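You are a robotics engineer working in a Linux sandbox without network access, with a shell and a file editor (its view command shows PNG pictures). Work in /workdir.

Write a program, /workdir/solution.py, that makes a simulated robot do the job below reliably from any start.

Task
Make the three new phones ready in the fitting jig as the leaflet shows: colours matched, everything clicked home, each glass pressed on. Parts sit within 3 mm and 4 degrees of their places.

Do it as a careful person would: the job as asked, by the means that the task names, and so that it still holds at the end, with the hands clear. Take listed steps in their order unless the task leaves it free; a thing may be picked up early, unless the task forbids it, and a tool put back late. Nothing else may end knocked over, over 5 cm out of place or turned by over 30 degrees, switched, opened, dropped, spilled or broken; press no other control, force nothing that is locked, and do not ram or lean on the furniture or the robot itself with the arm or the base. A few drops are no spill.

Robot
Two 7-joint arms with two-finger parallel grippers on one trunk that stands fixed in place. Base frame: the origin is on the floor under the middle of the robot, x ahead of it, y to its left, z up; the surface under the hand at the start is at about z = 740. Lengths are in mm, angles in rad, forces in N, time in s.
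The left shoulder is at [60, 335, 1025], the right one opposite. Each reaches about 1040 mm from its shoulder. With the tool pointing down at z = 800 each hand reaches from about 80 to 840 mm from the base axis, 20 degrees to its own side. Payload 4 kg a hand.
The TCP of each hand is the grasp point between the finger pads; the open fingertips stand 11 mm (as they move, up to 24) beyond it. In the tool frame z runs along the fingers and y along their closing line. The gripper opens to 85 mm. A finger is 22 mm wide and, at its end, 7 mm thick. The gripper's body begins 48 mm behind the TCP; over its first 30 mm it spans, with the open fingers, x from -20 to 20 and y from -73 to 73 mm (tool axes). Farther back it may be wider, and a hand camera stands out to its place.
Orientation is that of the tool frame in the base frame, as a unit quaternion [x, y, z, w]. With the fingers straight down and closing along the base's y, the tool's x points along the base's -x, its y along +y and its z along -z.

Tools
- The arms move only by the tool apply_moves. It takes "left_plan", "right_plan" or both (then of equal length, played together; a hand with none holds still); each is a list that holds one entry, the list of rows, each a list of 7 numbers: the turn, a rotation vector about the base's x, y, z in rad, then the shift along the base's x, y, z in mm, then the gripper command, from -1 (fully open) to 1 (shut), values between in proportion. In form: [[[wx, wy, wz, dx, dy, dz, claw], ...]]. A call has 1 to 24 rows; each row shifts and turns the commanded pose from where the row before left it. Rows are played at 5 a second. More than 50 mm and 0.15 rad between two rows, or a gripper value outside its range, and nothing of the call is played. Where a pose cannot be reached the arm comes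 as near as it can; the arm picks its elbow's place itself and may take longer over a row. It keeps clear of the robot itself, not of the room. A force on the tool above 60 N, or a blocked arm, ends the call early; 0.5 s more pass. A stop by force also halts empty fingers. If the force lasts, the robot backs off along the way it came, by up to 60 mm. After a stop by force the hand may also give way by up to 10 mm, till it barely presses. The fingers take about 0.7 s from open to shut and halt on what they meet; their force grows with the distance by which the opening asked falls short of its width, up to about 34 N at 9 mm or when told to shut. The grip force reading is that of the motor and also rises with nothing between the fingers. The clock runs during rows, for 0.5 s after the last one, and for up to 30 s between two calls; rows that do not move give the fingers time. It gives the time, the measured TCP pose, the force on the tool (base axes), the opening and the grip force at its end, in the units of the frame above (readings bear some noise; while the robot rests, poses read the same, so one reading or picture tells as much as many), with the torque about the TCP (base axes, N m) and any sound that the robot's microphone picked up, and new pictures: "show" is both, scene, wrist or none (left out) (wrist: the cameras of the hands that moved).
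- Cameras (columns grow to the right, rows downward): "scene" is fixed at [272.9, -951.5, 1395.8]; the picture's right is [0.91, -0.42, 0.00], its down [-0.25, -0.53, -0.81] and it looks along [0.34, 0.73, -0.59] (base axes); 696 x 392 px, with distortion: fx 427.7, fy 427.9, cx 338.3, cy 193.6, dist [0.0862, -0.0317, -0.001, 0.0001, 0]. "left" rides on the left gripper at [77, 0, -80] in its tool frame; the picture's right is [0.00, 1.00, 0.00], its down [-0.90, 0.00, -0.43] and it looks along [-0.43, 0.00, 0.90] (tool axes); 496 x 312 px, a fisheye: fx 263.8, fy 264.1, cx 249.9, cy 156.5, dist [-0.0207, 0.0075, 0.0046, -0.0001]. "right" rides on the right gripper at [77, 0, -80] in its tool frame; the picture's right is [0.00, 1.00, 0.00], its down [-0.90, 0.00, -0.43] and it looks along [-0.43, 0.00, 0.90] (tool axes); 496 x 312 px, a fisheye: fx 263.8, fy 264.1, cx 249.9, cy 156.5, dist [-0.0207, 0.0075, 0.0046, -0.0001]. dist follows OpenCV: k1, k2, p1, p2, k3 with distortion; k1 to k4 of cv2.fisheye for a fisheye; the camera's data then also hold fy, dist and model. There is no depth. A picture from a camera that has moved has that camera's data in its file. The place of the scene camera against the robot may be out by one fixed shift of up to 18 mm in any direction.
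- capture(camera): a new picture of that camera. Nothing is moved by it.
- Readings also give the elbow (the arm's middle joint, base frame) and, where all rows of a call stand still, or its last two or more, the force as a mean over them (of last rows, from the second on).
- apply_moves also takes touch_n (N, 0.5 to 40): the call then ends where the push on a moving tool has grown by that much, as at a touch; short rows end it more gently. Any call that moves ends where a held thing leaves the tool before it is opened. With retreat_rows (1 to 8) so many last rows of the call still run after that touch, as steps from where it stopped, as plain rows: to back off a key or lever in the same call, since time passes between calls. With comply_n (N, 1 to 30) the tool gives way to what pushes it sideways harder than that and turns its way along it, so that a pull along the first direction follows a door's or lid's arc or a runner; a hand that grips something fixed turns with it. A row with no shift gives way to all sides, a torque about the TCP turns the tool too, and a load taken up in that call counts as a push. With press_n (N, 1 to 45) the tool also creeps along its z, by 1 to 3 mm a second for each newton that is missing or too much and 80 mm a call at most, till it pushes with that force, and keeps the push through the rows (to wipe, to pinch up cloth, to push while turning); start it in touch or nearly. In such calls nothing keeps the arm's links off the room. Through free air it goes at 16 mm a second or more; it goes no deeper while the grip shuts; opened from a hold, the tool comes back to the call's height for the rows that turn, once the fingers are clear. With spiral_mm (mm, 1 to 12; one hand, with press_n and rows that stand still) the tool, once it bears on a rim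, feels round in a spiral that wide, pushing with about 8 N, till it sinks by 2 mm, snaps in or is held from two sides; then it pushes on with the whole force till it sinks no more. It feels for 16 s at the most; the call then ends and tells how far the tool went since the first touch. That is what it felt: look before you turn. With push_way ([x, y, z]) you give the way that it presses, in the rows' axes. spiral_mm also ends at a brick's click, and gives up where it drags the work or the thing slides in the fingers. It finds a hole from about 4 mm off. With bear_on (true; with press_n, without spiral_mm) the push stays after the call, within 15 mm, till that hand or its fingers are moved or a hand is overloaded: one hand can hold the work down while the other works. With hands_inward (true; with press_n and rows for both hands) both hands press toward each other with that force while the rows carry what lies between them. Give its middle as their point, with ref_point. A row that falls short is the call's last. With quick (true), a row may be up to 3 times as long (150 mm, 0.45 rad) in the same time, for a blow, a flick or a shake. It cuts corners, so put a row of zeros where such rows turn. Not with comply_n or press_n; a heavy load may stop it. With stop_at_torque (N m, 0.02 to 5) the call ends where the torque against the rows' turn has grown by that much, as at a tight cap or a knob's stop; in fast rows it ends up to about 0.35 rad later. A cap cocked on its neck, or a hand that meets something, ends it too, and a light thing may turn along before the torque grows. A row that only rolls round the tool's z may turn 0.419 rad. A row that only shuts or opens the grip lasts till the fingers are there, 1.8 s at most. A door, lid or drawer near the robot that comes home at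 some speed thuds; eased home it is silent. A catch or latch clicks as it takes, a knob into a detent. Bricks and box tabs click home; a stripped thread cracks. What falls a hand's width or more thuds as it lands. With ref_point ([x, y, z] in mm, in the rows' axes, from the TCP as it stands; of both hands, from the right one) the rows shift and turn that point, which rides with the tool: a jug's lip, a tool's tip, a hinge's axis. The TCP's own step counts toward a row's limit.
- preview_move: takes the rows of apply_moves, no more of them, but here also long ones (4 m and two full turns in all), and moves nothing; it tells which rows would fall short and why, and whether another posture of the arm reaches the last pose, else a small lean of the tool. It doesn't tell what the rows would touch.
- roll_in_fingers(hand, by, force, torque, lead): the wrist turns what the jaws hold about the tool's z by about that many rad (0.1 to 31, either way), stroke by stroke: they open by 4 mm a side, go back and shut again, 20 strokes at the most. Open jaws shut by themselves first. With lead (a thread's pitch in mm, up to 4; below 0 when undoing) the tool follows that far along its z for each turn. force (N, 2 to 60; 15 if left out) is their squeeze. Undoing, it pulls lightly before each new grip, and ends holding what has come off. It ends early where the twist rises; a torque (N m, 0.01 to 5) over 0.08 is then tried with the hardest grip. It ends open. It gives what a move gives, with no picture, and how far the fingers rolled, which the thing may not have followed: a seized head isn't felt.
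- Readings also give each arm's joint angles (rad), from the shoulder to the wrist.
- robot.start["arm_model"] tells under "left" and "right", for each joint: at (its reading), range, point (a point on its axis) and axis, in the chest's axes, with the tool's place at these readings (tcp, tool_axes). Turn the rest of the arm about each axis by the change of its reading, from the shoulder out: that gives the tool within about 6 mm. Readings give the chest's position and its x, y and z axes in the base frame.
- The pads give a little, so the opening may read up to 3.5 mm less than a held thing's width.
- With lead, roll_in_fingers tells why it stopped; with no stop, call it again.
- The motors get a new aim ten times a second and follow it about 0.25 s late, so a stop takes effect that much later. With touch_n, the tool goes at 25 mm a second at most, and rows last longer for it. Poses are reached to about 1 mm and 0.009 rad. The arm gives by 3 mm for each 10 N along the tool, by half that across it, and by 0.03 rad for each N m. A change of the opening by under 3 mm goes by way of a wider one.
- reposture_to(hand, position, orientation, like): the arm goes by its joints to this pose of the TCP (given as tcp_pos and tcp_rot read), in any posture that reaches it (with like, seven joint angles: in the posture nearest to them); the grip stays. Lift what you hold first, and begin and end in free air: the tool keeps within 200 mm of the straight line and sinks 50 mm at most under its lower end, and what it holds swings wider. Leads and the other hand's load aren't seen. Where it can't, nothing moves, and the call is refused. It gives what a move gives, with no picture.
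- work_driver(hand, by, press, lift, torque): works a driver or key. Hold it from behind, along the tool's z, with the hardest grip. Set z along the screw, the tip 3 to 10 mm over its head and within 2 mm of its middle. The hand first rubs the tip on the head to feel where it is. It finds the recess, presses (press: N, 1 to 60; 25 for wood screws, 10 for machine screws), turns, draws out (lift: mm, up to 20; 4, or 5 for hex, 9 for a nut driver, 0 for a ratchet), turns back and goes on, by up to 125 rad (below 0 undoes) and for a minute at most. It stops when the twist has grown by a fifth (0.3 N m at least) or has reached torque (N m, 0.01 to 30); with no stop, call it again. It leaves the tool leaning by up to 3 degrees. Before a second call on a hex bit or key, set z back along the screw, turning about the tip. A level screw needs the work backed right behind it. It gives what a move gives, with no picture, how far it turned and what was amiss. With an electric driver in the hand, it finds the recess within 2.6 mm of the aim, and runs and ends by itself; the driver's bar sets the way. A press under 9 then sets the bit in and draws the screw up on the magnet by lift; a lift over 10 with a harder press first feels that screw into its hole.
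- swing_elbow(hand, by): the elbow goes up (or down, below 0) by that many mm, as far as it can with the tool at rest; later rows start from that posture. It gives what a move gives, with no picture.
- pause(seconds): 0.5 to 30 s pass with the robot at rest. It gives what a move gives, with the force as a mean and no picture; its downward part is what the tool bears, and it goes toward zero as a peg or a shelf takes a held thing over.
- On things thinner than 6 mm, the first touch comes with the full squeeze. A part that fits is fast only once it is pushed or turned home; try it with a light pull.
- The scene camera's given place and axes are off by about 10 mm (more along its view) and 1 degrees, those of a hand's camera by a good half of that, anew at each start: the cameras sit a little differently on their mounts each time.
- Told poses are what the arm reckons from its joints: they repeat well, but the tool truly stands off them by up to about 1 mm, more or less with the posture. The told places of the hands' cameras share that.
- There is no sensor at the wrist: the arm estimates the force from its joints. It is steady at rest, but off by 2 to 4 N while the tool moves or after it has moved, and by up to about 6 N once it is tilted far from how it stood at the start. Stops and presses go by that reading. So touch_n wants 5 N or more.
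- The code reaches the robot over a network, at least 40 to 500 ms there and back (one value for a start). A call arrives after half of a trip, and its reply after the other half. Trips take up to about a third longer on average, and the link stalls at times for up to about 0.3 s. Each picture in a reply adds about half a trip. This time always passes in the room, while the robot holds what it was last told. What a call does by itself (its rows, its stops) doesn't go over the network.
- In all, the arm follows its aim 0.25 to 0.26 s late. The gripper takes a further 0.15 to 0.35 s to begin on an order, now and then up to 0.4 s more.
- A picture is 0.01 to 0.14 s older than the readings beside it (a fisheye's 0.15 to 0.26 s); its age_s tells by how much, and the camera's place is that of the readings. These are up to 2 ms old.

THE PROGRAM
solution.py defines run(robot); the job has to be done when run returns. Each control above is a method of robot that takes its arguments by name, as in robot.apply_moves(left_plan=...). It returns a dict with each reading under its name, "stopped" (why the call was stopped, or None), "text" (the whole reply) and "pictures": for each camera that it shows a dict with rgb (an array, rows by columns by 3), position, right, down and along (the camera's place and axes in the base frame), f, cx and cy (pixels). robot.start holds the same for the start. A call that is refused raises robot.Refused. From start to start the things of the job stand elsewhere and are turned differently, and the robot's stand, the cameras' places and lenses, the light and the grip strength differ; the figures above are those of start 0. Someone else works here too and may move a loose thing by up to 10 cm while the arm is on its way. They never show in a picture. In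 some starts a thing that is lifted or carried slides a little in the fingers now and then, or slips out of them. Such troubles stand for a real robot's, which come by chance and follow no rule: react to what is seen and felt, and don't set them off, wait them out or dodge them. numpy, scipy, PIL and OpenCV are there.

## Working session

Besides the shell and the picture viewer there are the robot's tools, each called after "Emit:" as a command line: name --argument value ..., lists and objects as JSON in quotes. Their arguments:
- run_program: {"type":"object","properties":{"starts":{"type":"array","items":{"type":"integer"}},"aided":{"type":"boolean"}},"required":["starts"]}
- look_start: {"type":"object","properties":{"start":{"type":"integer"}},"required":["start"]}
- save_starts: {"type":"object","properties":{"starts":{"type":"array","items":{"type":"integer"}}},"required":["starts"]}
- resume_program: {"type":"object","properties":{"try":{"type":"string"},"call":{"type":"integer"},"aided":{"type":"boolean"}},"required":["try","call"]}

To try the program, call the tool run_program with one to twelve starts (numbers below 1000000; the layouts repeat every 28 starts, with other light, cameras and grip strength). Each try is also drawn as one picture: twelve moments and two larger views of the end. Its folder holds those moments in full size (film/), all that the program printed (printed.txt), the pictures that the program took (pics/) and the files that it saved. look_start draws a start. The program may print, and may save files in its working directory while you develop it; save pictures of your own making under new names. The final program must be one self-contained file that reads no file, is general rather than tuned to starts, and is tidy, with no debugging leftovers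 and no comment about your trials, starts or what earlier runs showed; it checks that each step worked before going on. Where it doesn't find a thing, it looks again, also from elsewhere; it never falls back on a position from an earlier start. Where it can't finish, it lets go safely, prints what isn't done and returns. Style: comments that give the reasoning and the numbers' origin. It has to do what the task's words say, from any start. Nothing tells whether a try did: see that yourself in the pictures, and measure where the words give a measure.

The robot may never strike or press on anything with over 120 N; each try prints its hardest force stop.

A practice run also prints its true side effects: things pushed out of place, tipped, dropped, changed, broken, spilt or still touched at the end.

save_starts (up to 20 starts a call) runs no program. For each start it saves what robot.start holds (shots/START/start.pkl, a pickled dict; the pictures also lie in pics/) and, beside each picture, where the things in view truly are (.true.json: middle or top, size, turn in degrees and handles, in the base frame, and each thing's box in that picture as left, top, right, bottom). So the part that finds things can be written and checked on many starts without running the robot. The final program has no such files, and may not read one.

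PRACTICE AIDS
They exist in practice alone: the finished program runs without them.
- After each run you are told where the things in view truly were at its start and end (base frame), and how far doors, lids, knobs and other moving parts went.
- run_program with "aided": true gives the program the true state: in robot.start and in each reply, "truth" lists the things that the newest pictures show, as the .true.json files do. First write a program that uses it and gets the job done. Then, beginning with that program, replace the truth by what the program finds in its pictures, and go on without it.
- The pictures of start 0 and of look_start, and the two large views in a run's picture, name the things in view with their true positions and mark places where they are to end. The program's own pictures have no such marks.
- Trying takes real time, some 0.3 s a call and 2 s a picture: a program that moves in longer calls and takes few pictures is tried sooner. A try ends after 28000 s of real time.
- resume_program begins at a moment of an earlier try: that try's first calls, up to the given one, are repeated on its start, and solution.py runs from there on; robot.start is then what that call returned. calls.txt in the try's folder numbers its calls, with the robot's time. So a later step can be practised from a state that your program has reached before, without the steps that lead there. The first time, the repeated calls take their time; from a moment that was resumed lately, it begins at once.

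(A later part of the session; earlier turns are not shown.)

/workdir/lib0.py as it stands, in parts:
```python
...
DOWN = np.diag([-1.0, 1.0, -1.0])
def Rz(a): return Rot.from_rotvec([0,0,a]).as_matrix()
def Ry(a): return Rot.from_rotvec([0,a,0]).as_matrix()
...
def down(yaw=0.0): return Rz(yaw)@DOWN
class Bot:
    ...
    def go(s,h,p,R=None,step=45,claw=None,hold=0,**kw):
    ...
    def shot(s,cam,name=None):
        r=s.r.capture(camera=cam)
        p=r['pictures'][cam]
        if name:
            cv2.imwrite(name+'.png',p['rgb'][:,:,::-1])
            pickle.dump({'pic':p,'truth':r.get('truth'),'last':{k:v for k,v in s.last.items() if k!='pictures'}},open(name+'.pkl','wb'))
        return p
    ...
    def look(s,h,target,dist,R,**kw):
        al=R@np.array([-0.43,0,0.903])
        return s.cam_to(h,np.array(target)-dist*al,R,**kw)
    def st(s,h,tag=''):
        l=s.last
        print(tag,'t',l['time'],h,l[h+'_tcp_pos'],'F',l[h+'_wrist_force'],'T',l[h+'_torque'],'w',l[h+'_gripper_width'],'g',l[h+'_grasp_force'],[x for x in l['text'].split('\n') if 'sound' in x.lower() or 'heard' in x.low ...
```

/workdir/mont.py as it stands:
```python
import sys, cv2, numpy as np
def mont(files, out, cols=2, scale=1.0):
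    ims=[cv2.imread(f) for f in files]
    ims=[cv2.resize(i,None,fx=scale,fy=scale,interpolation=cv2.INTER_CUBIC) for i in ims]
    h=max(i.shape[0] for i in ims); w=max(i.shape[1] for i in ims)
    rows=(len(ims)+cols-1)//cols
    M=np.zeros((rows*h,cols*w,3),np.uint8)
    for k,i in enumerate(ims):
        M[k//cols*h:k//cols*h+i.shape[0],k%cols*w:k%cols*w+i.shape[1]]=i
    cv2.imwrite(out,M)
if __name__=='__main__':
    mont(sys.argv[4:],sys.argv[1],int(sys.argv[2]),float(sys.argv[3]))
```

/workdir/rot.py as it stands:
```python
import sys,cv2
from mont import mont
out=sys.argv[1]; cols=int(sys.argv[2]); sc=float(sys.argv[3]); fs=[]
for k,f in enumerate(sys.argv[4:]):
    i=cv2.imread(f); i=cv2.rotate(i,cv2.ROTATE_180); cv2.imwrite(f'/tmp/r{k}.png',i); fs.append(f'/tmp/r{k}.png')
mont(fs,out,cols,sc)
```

View /workdir/v/a.png

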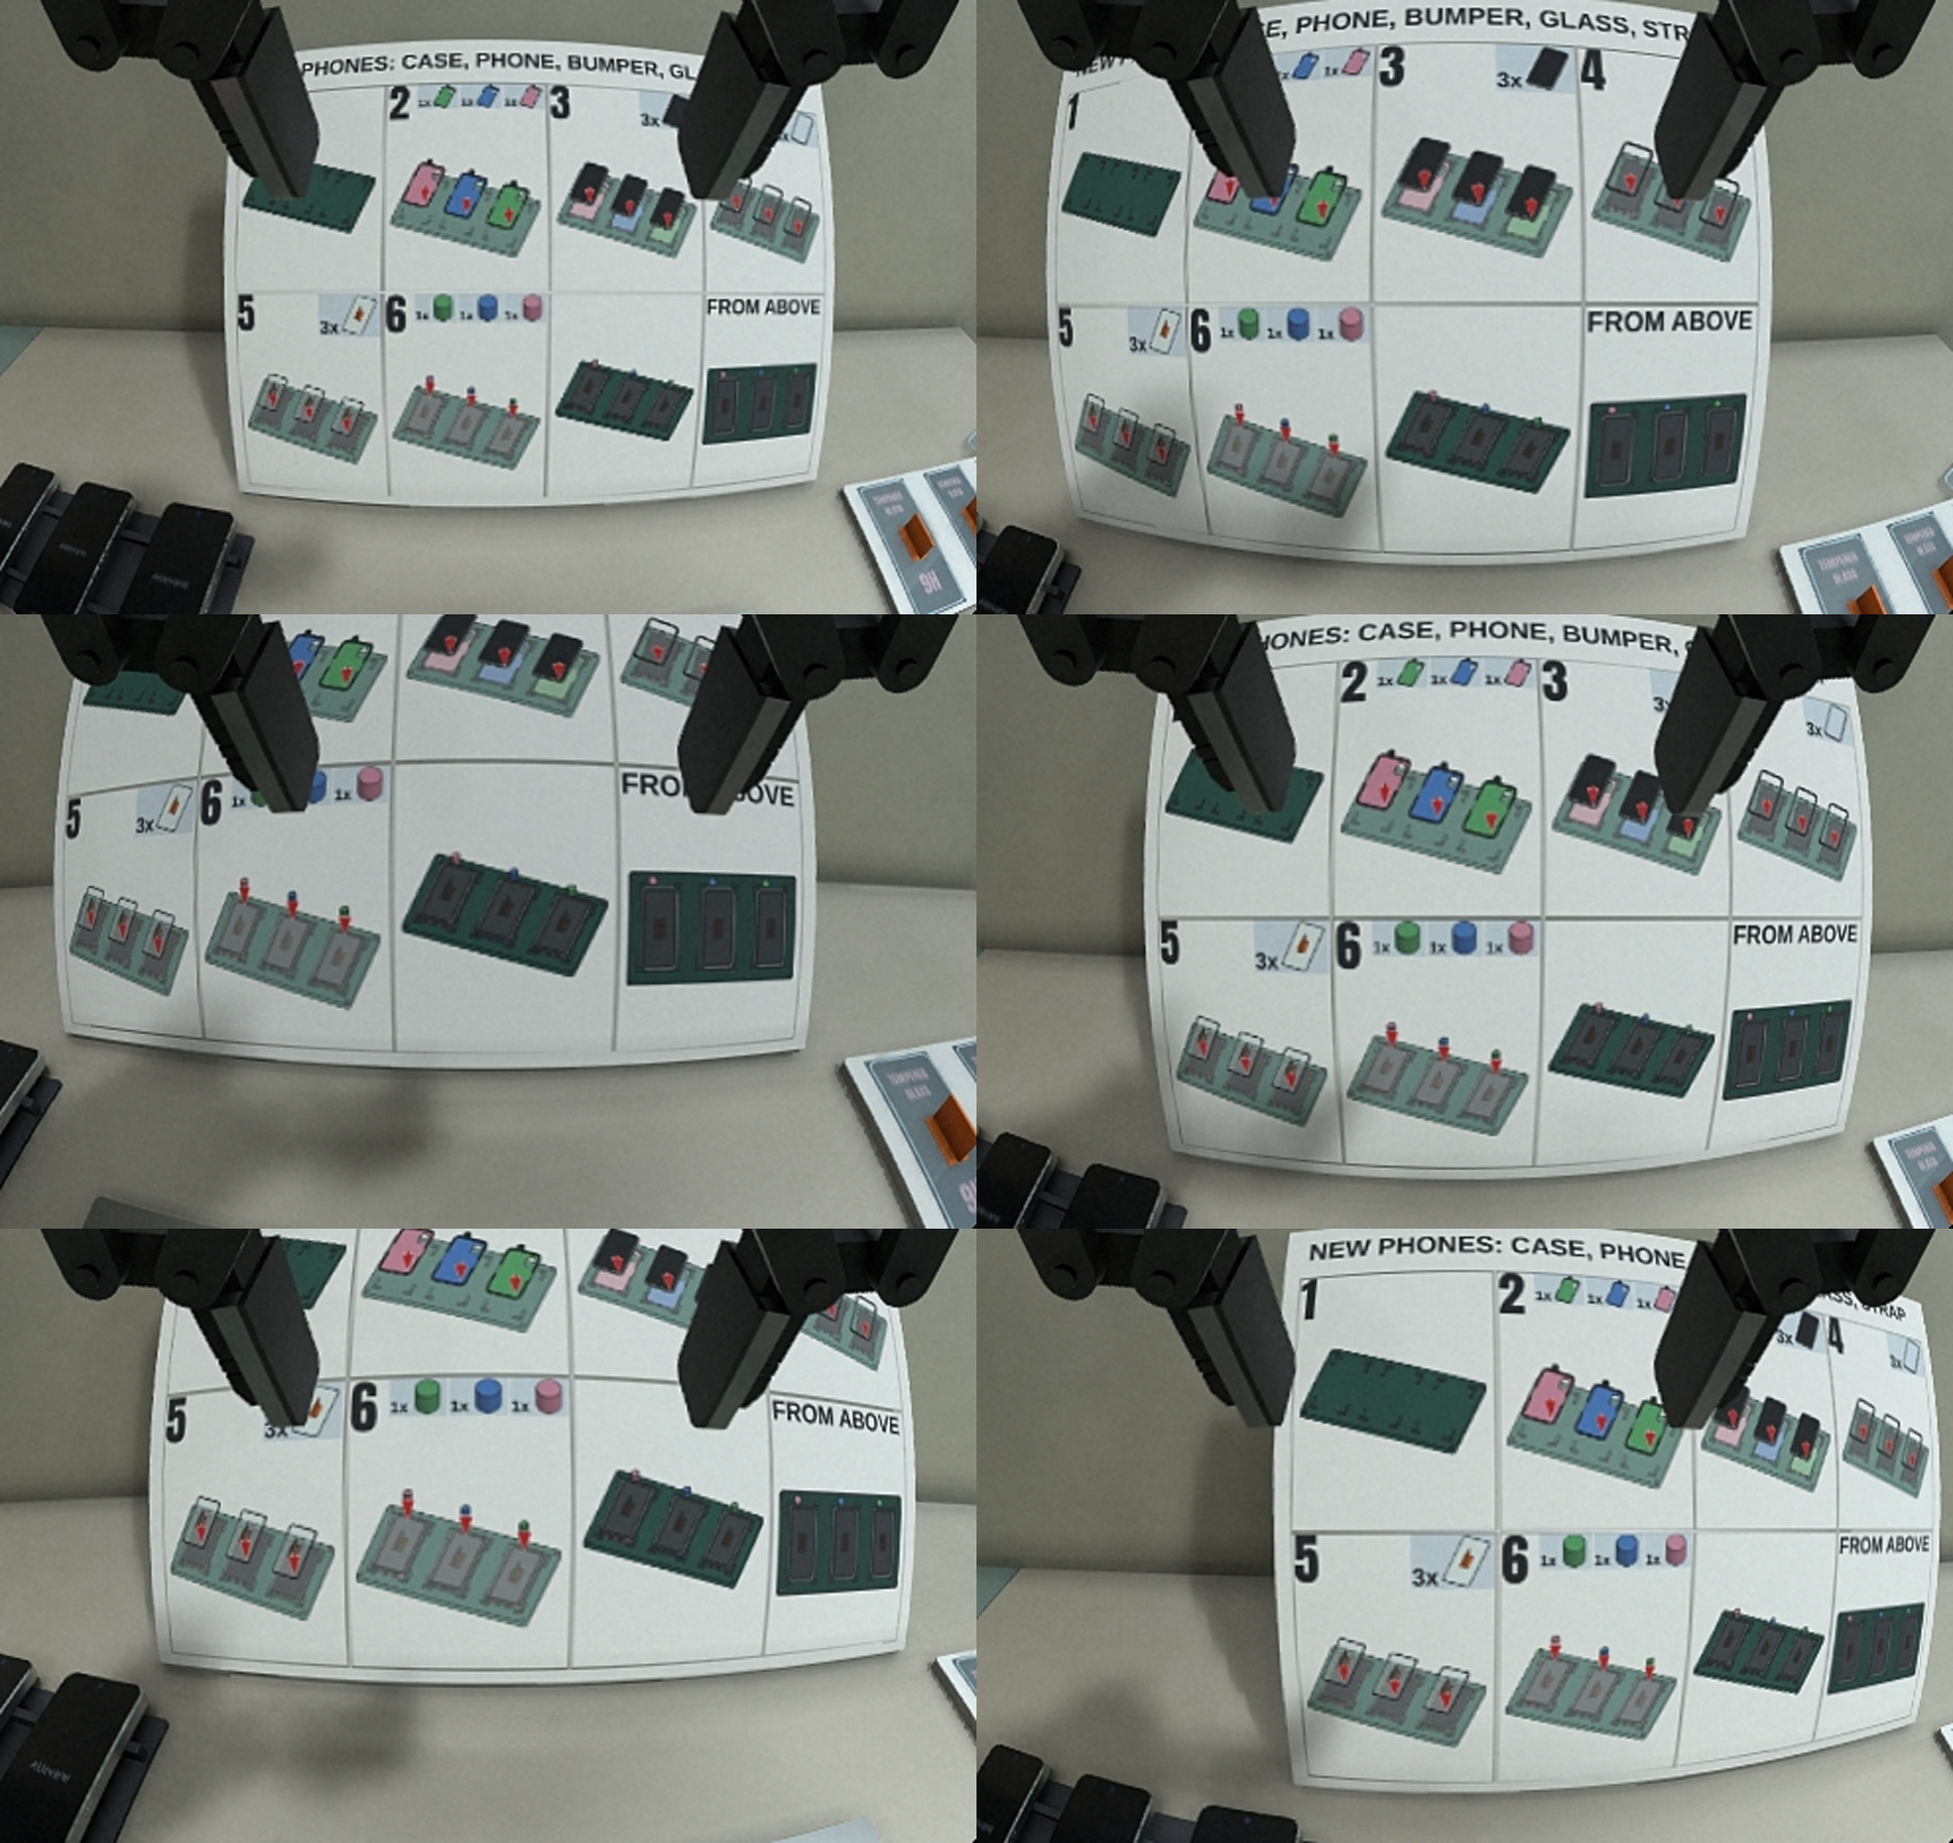

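```bash
cd /workdir; cat lib0.py > solution.py; cat >> solution.py <<'E'
def run(robot):
    b=Bot(robot)
    V=Ry(0.445)@DOWN   # camera straight down
    h='right'
    b.go('left',[450,450,1000],down())
    def sh(h,name,t,d,R):
        b.look(h,t,d,R,hold=1); b.st(h,name); b.shot(h,name)
    sh(h,'jig0',[570,-100,750],260,V)
    sh(h,'jig1',[590,-100,750],150,V)
    sh(h,'jig2',[530,-100,750],150,V)
    sh(h,'jig3',[600,-100,750],150,DOWN)
    sh(h,'jig4',[520,-60,750],150,Ry(-0.4)@DOWN)
    sh(h,'jig5',[630,-60,750],150,Ry(-0.4)@DOWN)
    sh(h,'hold',[680,-100,750],160,DOWN)
    sh(h,'st0',[500,-220,750],150,V)
    sh(h,'st1',[483,-225,755],150,Ry(-0.5)@DOWN)
    sh(h,'st2',[590,-292,750],150,V)
    sh(h,'st3',[579,-292,748],150,Ry(-0.6)@DOWN)
    sh(h,'bu0',[543,-374,750],150,V)
    sh(h,'bu1',[530,-374,750],160,Ry(-0.5)@DOWN)
    sh(h,'gl0',[722,-382,750],160,V)
    sh(h,'gl1',[722,-420,750],170,Ry(-0.5)@DOWN)
    sh(h,'gl2',[756,-567,750],170,DOWN)
    b.go(h,[500,-400,1000],DOWN)
    h='left'
    sh(h,'ca0',[545,108,745],150,V)
    sh(h,'ca1',[560,192,745],150,V)
    sh(h,'ca2',[560,322,745],150,V)
    sh(h,'ca3',[560,108,745],150,Ry(-0.5)@DOWN)
    sh(h,'ca4',[594,190,745],150,Ry(-0.5)@DOWN)
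    sh(h,'ph0',[712,200,755],150,V)
    sh(h,'ph1',[690,150,755],150,Ry(-0.5)@DOWN)
    b.go(h,[500,300,950],DOWN)
    sh(h,'ca5',[545,322,745],150,Rz(-1.4)@Ry(-0.5)@DOWN)
E
```

```text
(no output)
```

Emit:
run_program --starts '[0]' --aided true

```text
start 0: the program ran to its end; ended at 89 s after 51 calls; force stops 0; side effects: none; picture: runs/004_start0/film.png
truly, at the start (base frame, mm): compact case middle [536.0, 108.0, 743.0], turned -93.0 degrees; screen glass middle [722.0, -382.0, 757.0], turned -91.0 degrees; compact case middle [542.0, 322.0, 743.0], turned -106.0 degrees; screen glass middle [721.0, -462.0, 757.0], turned -91.0 degrees; compact case middle [550.0, 192.0, 743.0], turned -92.0 degrees; screen glass middle [756.0, -567.0, 757.0], turned -71.0 degrees; compact phone middle [715.0, 288.0, 755.0], turned -91.0 degrees; front bumper middle [543.0, -374.0, 754.0], turned -112.0 degrees; strap button middle [594.0, 190.0, 749.0], turned -43.0 degrees; compact phone middle [713.0, 200.0, 755.0], turned -91.0 degrees; front bumper middle [509.0, -457.0, 754.0], turned -112.0 degrees; strap button middle [579.0, -292.0, 747.0], turned 164.0 degrees; compact phone middle [712.0, 112.0, 755.0], turned -91.0 degrees; front bumper middle [475.0, -540.0, 754.0], turned -112.0 degrees; strap button middle [483.0, -225.0, 755.0], turned -146.0 degrees; hand strap middle [525.0, -216.0, 755.0]
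truly, at the end (base frame, mm): compact case middle [536.0, 108.0, 743.0], turned -93.0 degrees; screen glass middle [722.0, -382.0, 757.0], turned -91.0 degrees; compact case middle [542.0, 322.0, 743.0], turned -106.0 degrees; screen glass middle [721.0, -462.0, 757.0], turned -91.0 degrees; compact case middle [550.0, 192.0, 743.0], turned -92.0 degrees; screen glass middle [756.0, -567.0, 757.0], turned -71.0 degrees; compact phone middle [715.0, 288.0, 755.0], turned -91.0 degrees; front bumper middle [543.0, -374.0, 754.0], turned -112.0 degrees; strap button middle [594.0, 190.0, 749.0], turned -43.0 degrees; compact phone middle [713.0, 200.0, 755.0], turned -91.0 degrees; front bumper middle [509.0, -457.0, 754.0], turned -112.0 degrees; strap button middle [579.0, -292.0, 747.0], turned 164.0 degrees; compact phone middle [712.0, 112.0, 755.0], turned -91.0 degrees; front bumper middle [475.0, -540.0, 754.0], turned -112.0 degrees; strap button middle [483.0, -225.0, 755.0], turned -146.0 degrees; hand strap middle [622.0, 232.0, 745.0]
jig0 t 4.1 right [602.3, -101.9, 907.4] F [-1.4, 0.0, 2.0] T [0.14, -0.24, -0.11] w 85.2 g 0.0 []
jig1 t 10.2 right [624.5, -100.6, 794.4] F [-0.4, 1.4, 0.2] T [-0.17, 0.12, -0.04] w 85.2 g 0.0 []
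jig2 t 12.8 right [565.5, -99.2, 794.7] F [0.9, -0.3, 0.4] T [0.18, 0.12, -0.07] w 85.2 g 0.1 []
jig3 t 15.3 right [613.5, -100.1, 805.3] F [-0.5, -0.9, 1.7] T [0.2, -0.06, -0.19] w 85.2 g 0.1 []
jig4 t 17.8 right [509.4, -60.1, 806.2] F [1.3, -0.9, 1.2] T [0.19, 0.32, -0.11] w 85.2 g 0.0 []
jig5 t 20.2 right [619.9, -60.8, 805.7] F [-1.9, -2.0, 0.6] T [0.28, -0.09, 0.19] w 85.2 g 0.0 []
hold t 22.8 right [688.0, -99.7, 814.3] F [0.9, 0.6, 0.6] T [-0.12, 0.35, -0.06] w 85.2 g 0.0 []
st0 t 25.5 right [535.2, -220.0, 795.4] F [-0.6, -0.3, 1.6] T [0.05, 0.08, -0.12] w 85.2 g 0.0 []
st1 t 29.0 right [466.9, -224.7, 809.0] F [1.0, -0.7, 1.3] T [0.17, 0.31, 0.07] w 85.2 g 0.0 []
st2 t 32.9 right [625.5, -291.7, 795.0] F [-1.5, 1.0, 1.3] T [0.04, -0.34, 0.21] w 85.2 g 0.0 []
st3 t 36.9 right [558.2, -292.1, 800.9] F [-0.8, -1.1, 0.7] T [0.05, 0.08, 0.09] w 85.2 g 0.1 []
bu0 t 40.8 right [578.0, -373.7, 794.2] F [0.9, 1.1, 0.4] T [0.03, 0.12, 0.02] w 85.2 g 0.1 []
bu1 t 44.8 right [506.7, -373.4, 810.8] F [0.6, -1.0, 1.5] T [0.07, 0.08, 0.02] w 85.2 g 0.0 []
gl0 t 49.6 right [703.7, -379.6, 805.1] F [0.6, 1.1, 2.4] T [-0.21, -0.07, 0.1] w 85.2 g 0.0 []
gl1 t 52.8 right [690.1, -420.4, 817.2] F [-0.5, 0.0, 2.1] T [-0.04, 0.07, 0.06] w 85.2 g 0.0 []
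gl2 t 56.4 right [745.0, -536.5, 821.7] F [-0.8, -0.4, 0.0] T [0.01, 0.11, 0.06] w 85.2 g 0.1 []
ca0 t 63.2 left [579.4, 108.0, 789.1] F [-2.3, -0.4, 1.7] T [-0.05, -0.42, -0.1] w 85.2 g 0.1 []
ca1 t 65.5 left [595.7, 192.8, 790.3] F [-2.4, 0.4, 1.7] T [-0.11, -0.5, 0.02] w 85.2 g 0.1 []
ca2 t 68.0 left [595.1, 322.1, 789.0] F [-0.7, 0.2, 0.6] T [0.01, -0.22, 0.05] w 85.2 g 0.0 []
ca3 t 71.7 left [544.2, 107.1, 799.7] F [0.1, 0.0, -1.3] T [-0.01, -0.12, 0.03] w 85.2 g 0.1 []
ca4 t 73.9 left [579.1, 190.5, 799.8] F [0.1, -1.4, -1.8] T [0.24, -0.28, 0.14] w 85.2 g 0.0 []
ph0 t 78.3 left [705.6, 197.8, 799.2] F [-2.0, -0.2, 0.3] T [0.02, -0.3, 0.03] w 85.2 g 0.0 []
ph1 t 81.7 left [674.7, 150.1, 810.4] F [-0.3, -0.1, -3.2] T [0.12, -0.38, 0.07] w 85.2 g 0.0 []
ca5 t 87.7 left [527.9, 324.6, 849.3] F [-0.3, 0.9, 0.0] T [-0.06, -0.11, 0.07] w 85.2 g 0.0 []
```

```bash
cd /workdir; python3 rot.py v/a.png 2 2 runs/004_start0/jig{0,1,2,3,4,5}.png; python3 rot.py v/b.png 2 2 runs/004_start0/{hold,st0,st1,st2,st3,bu0}.png; python3 rot.py v/c.png 2 2 runs/004_start0/{bu1,gl0,gl1,gl2,ph0,ph1}.png; python3 rot.py v/d.png 2 2 runs/004_start0/ca{0,1,2,3,4,5}.png
```

```text
(no output)
```

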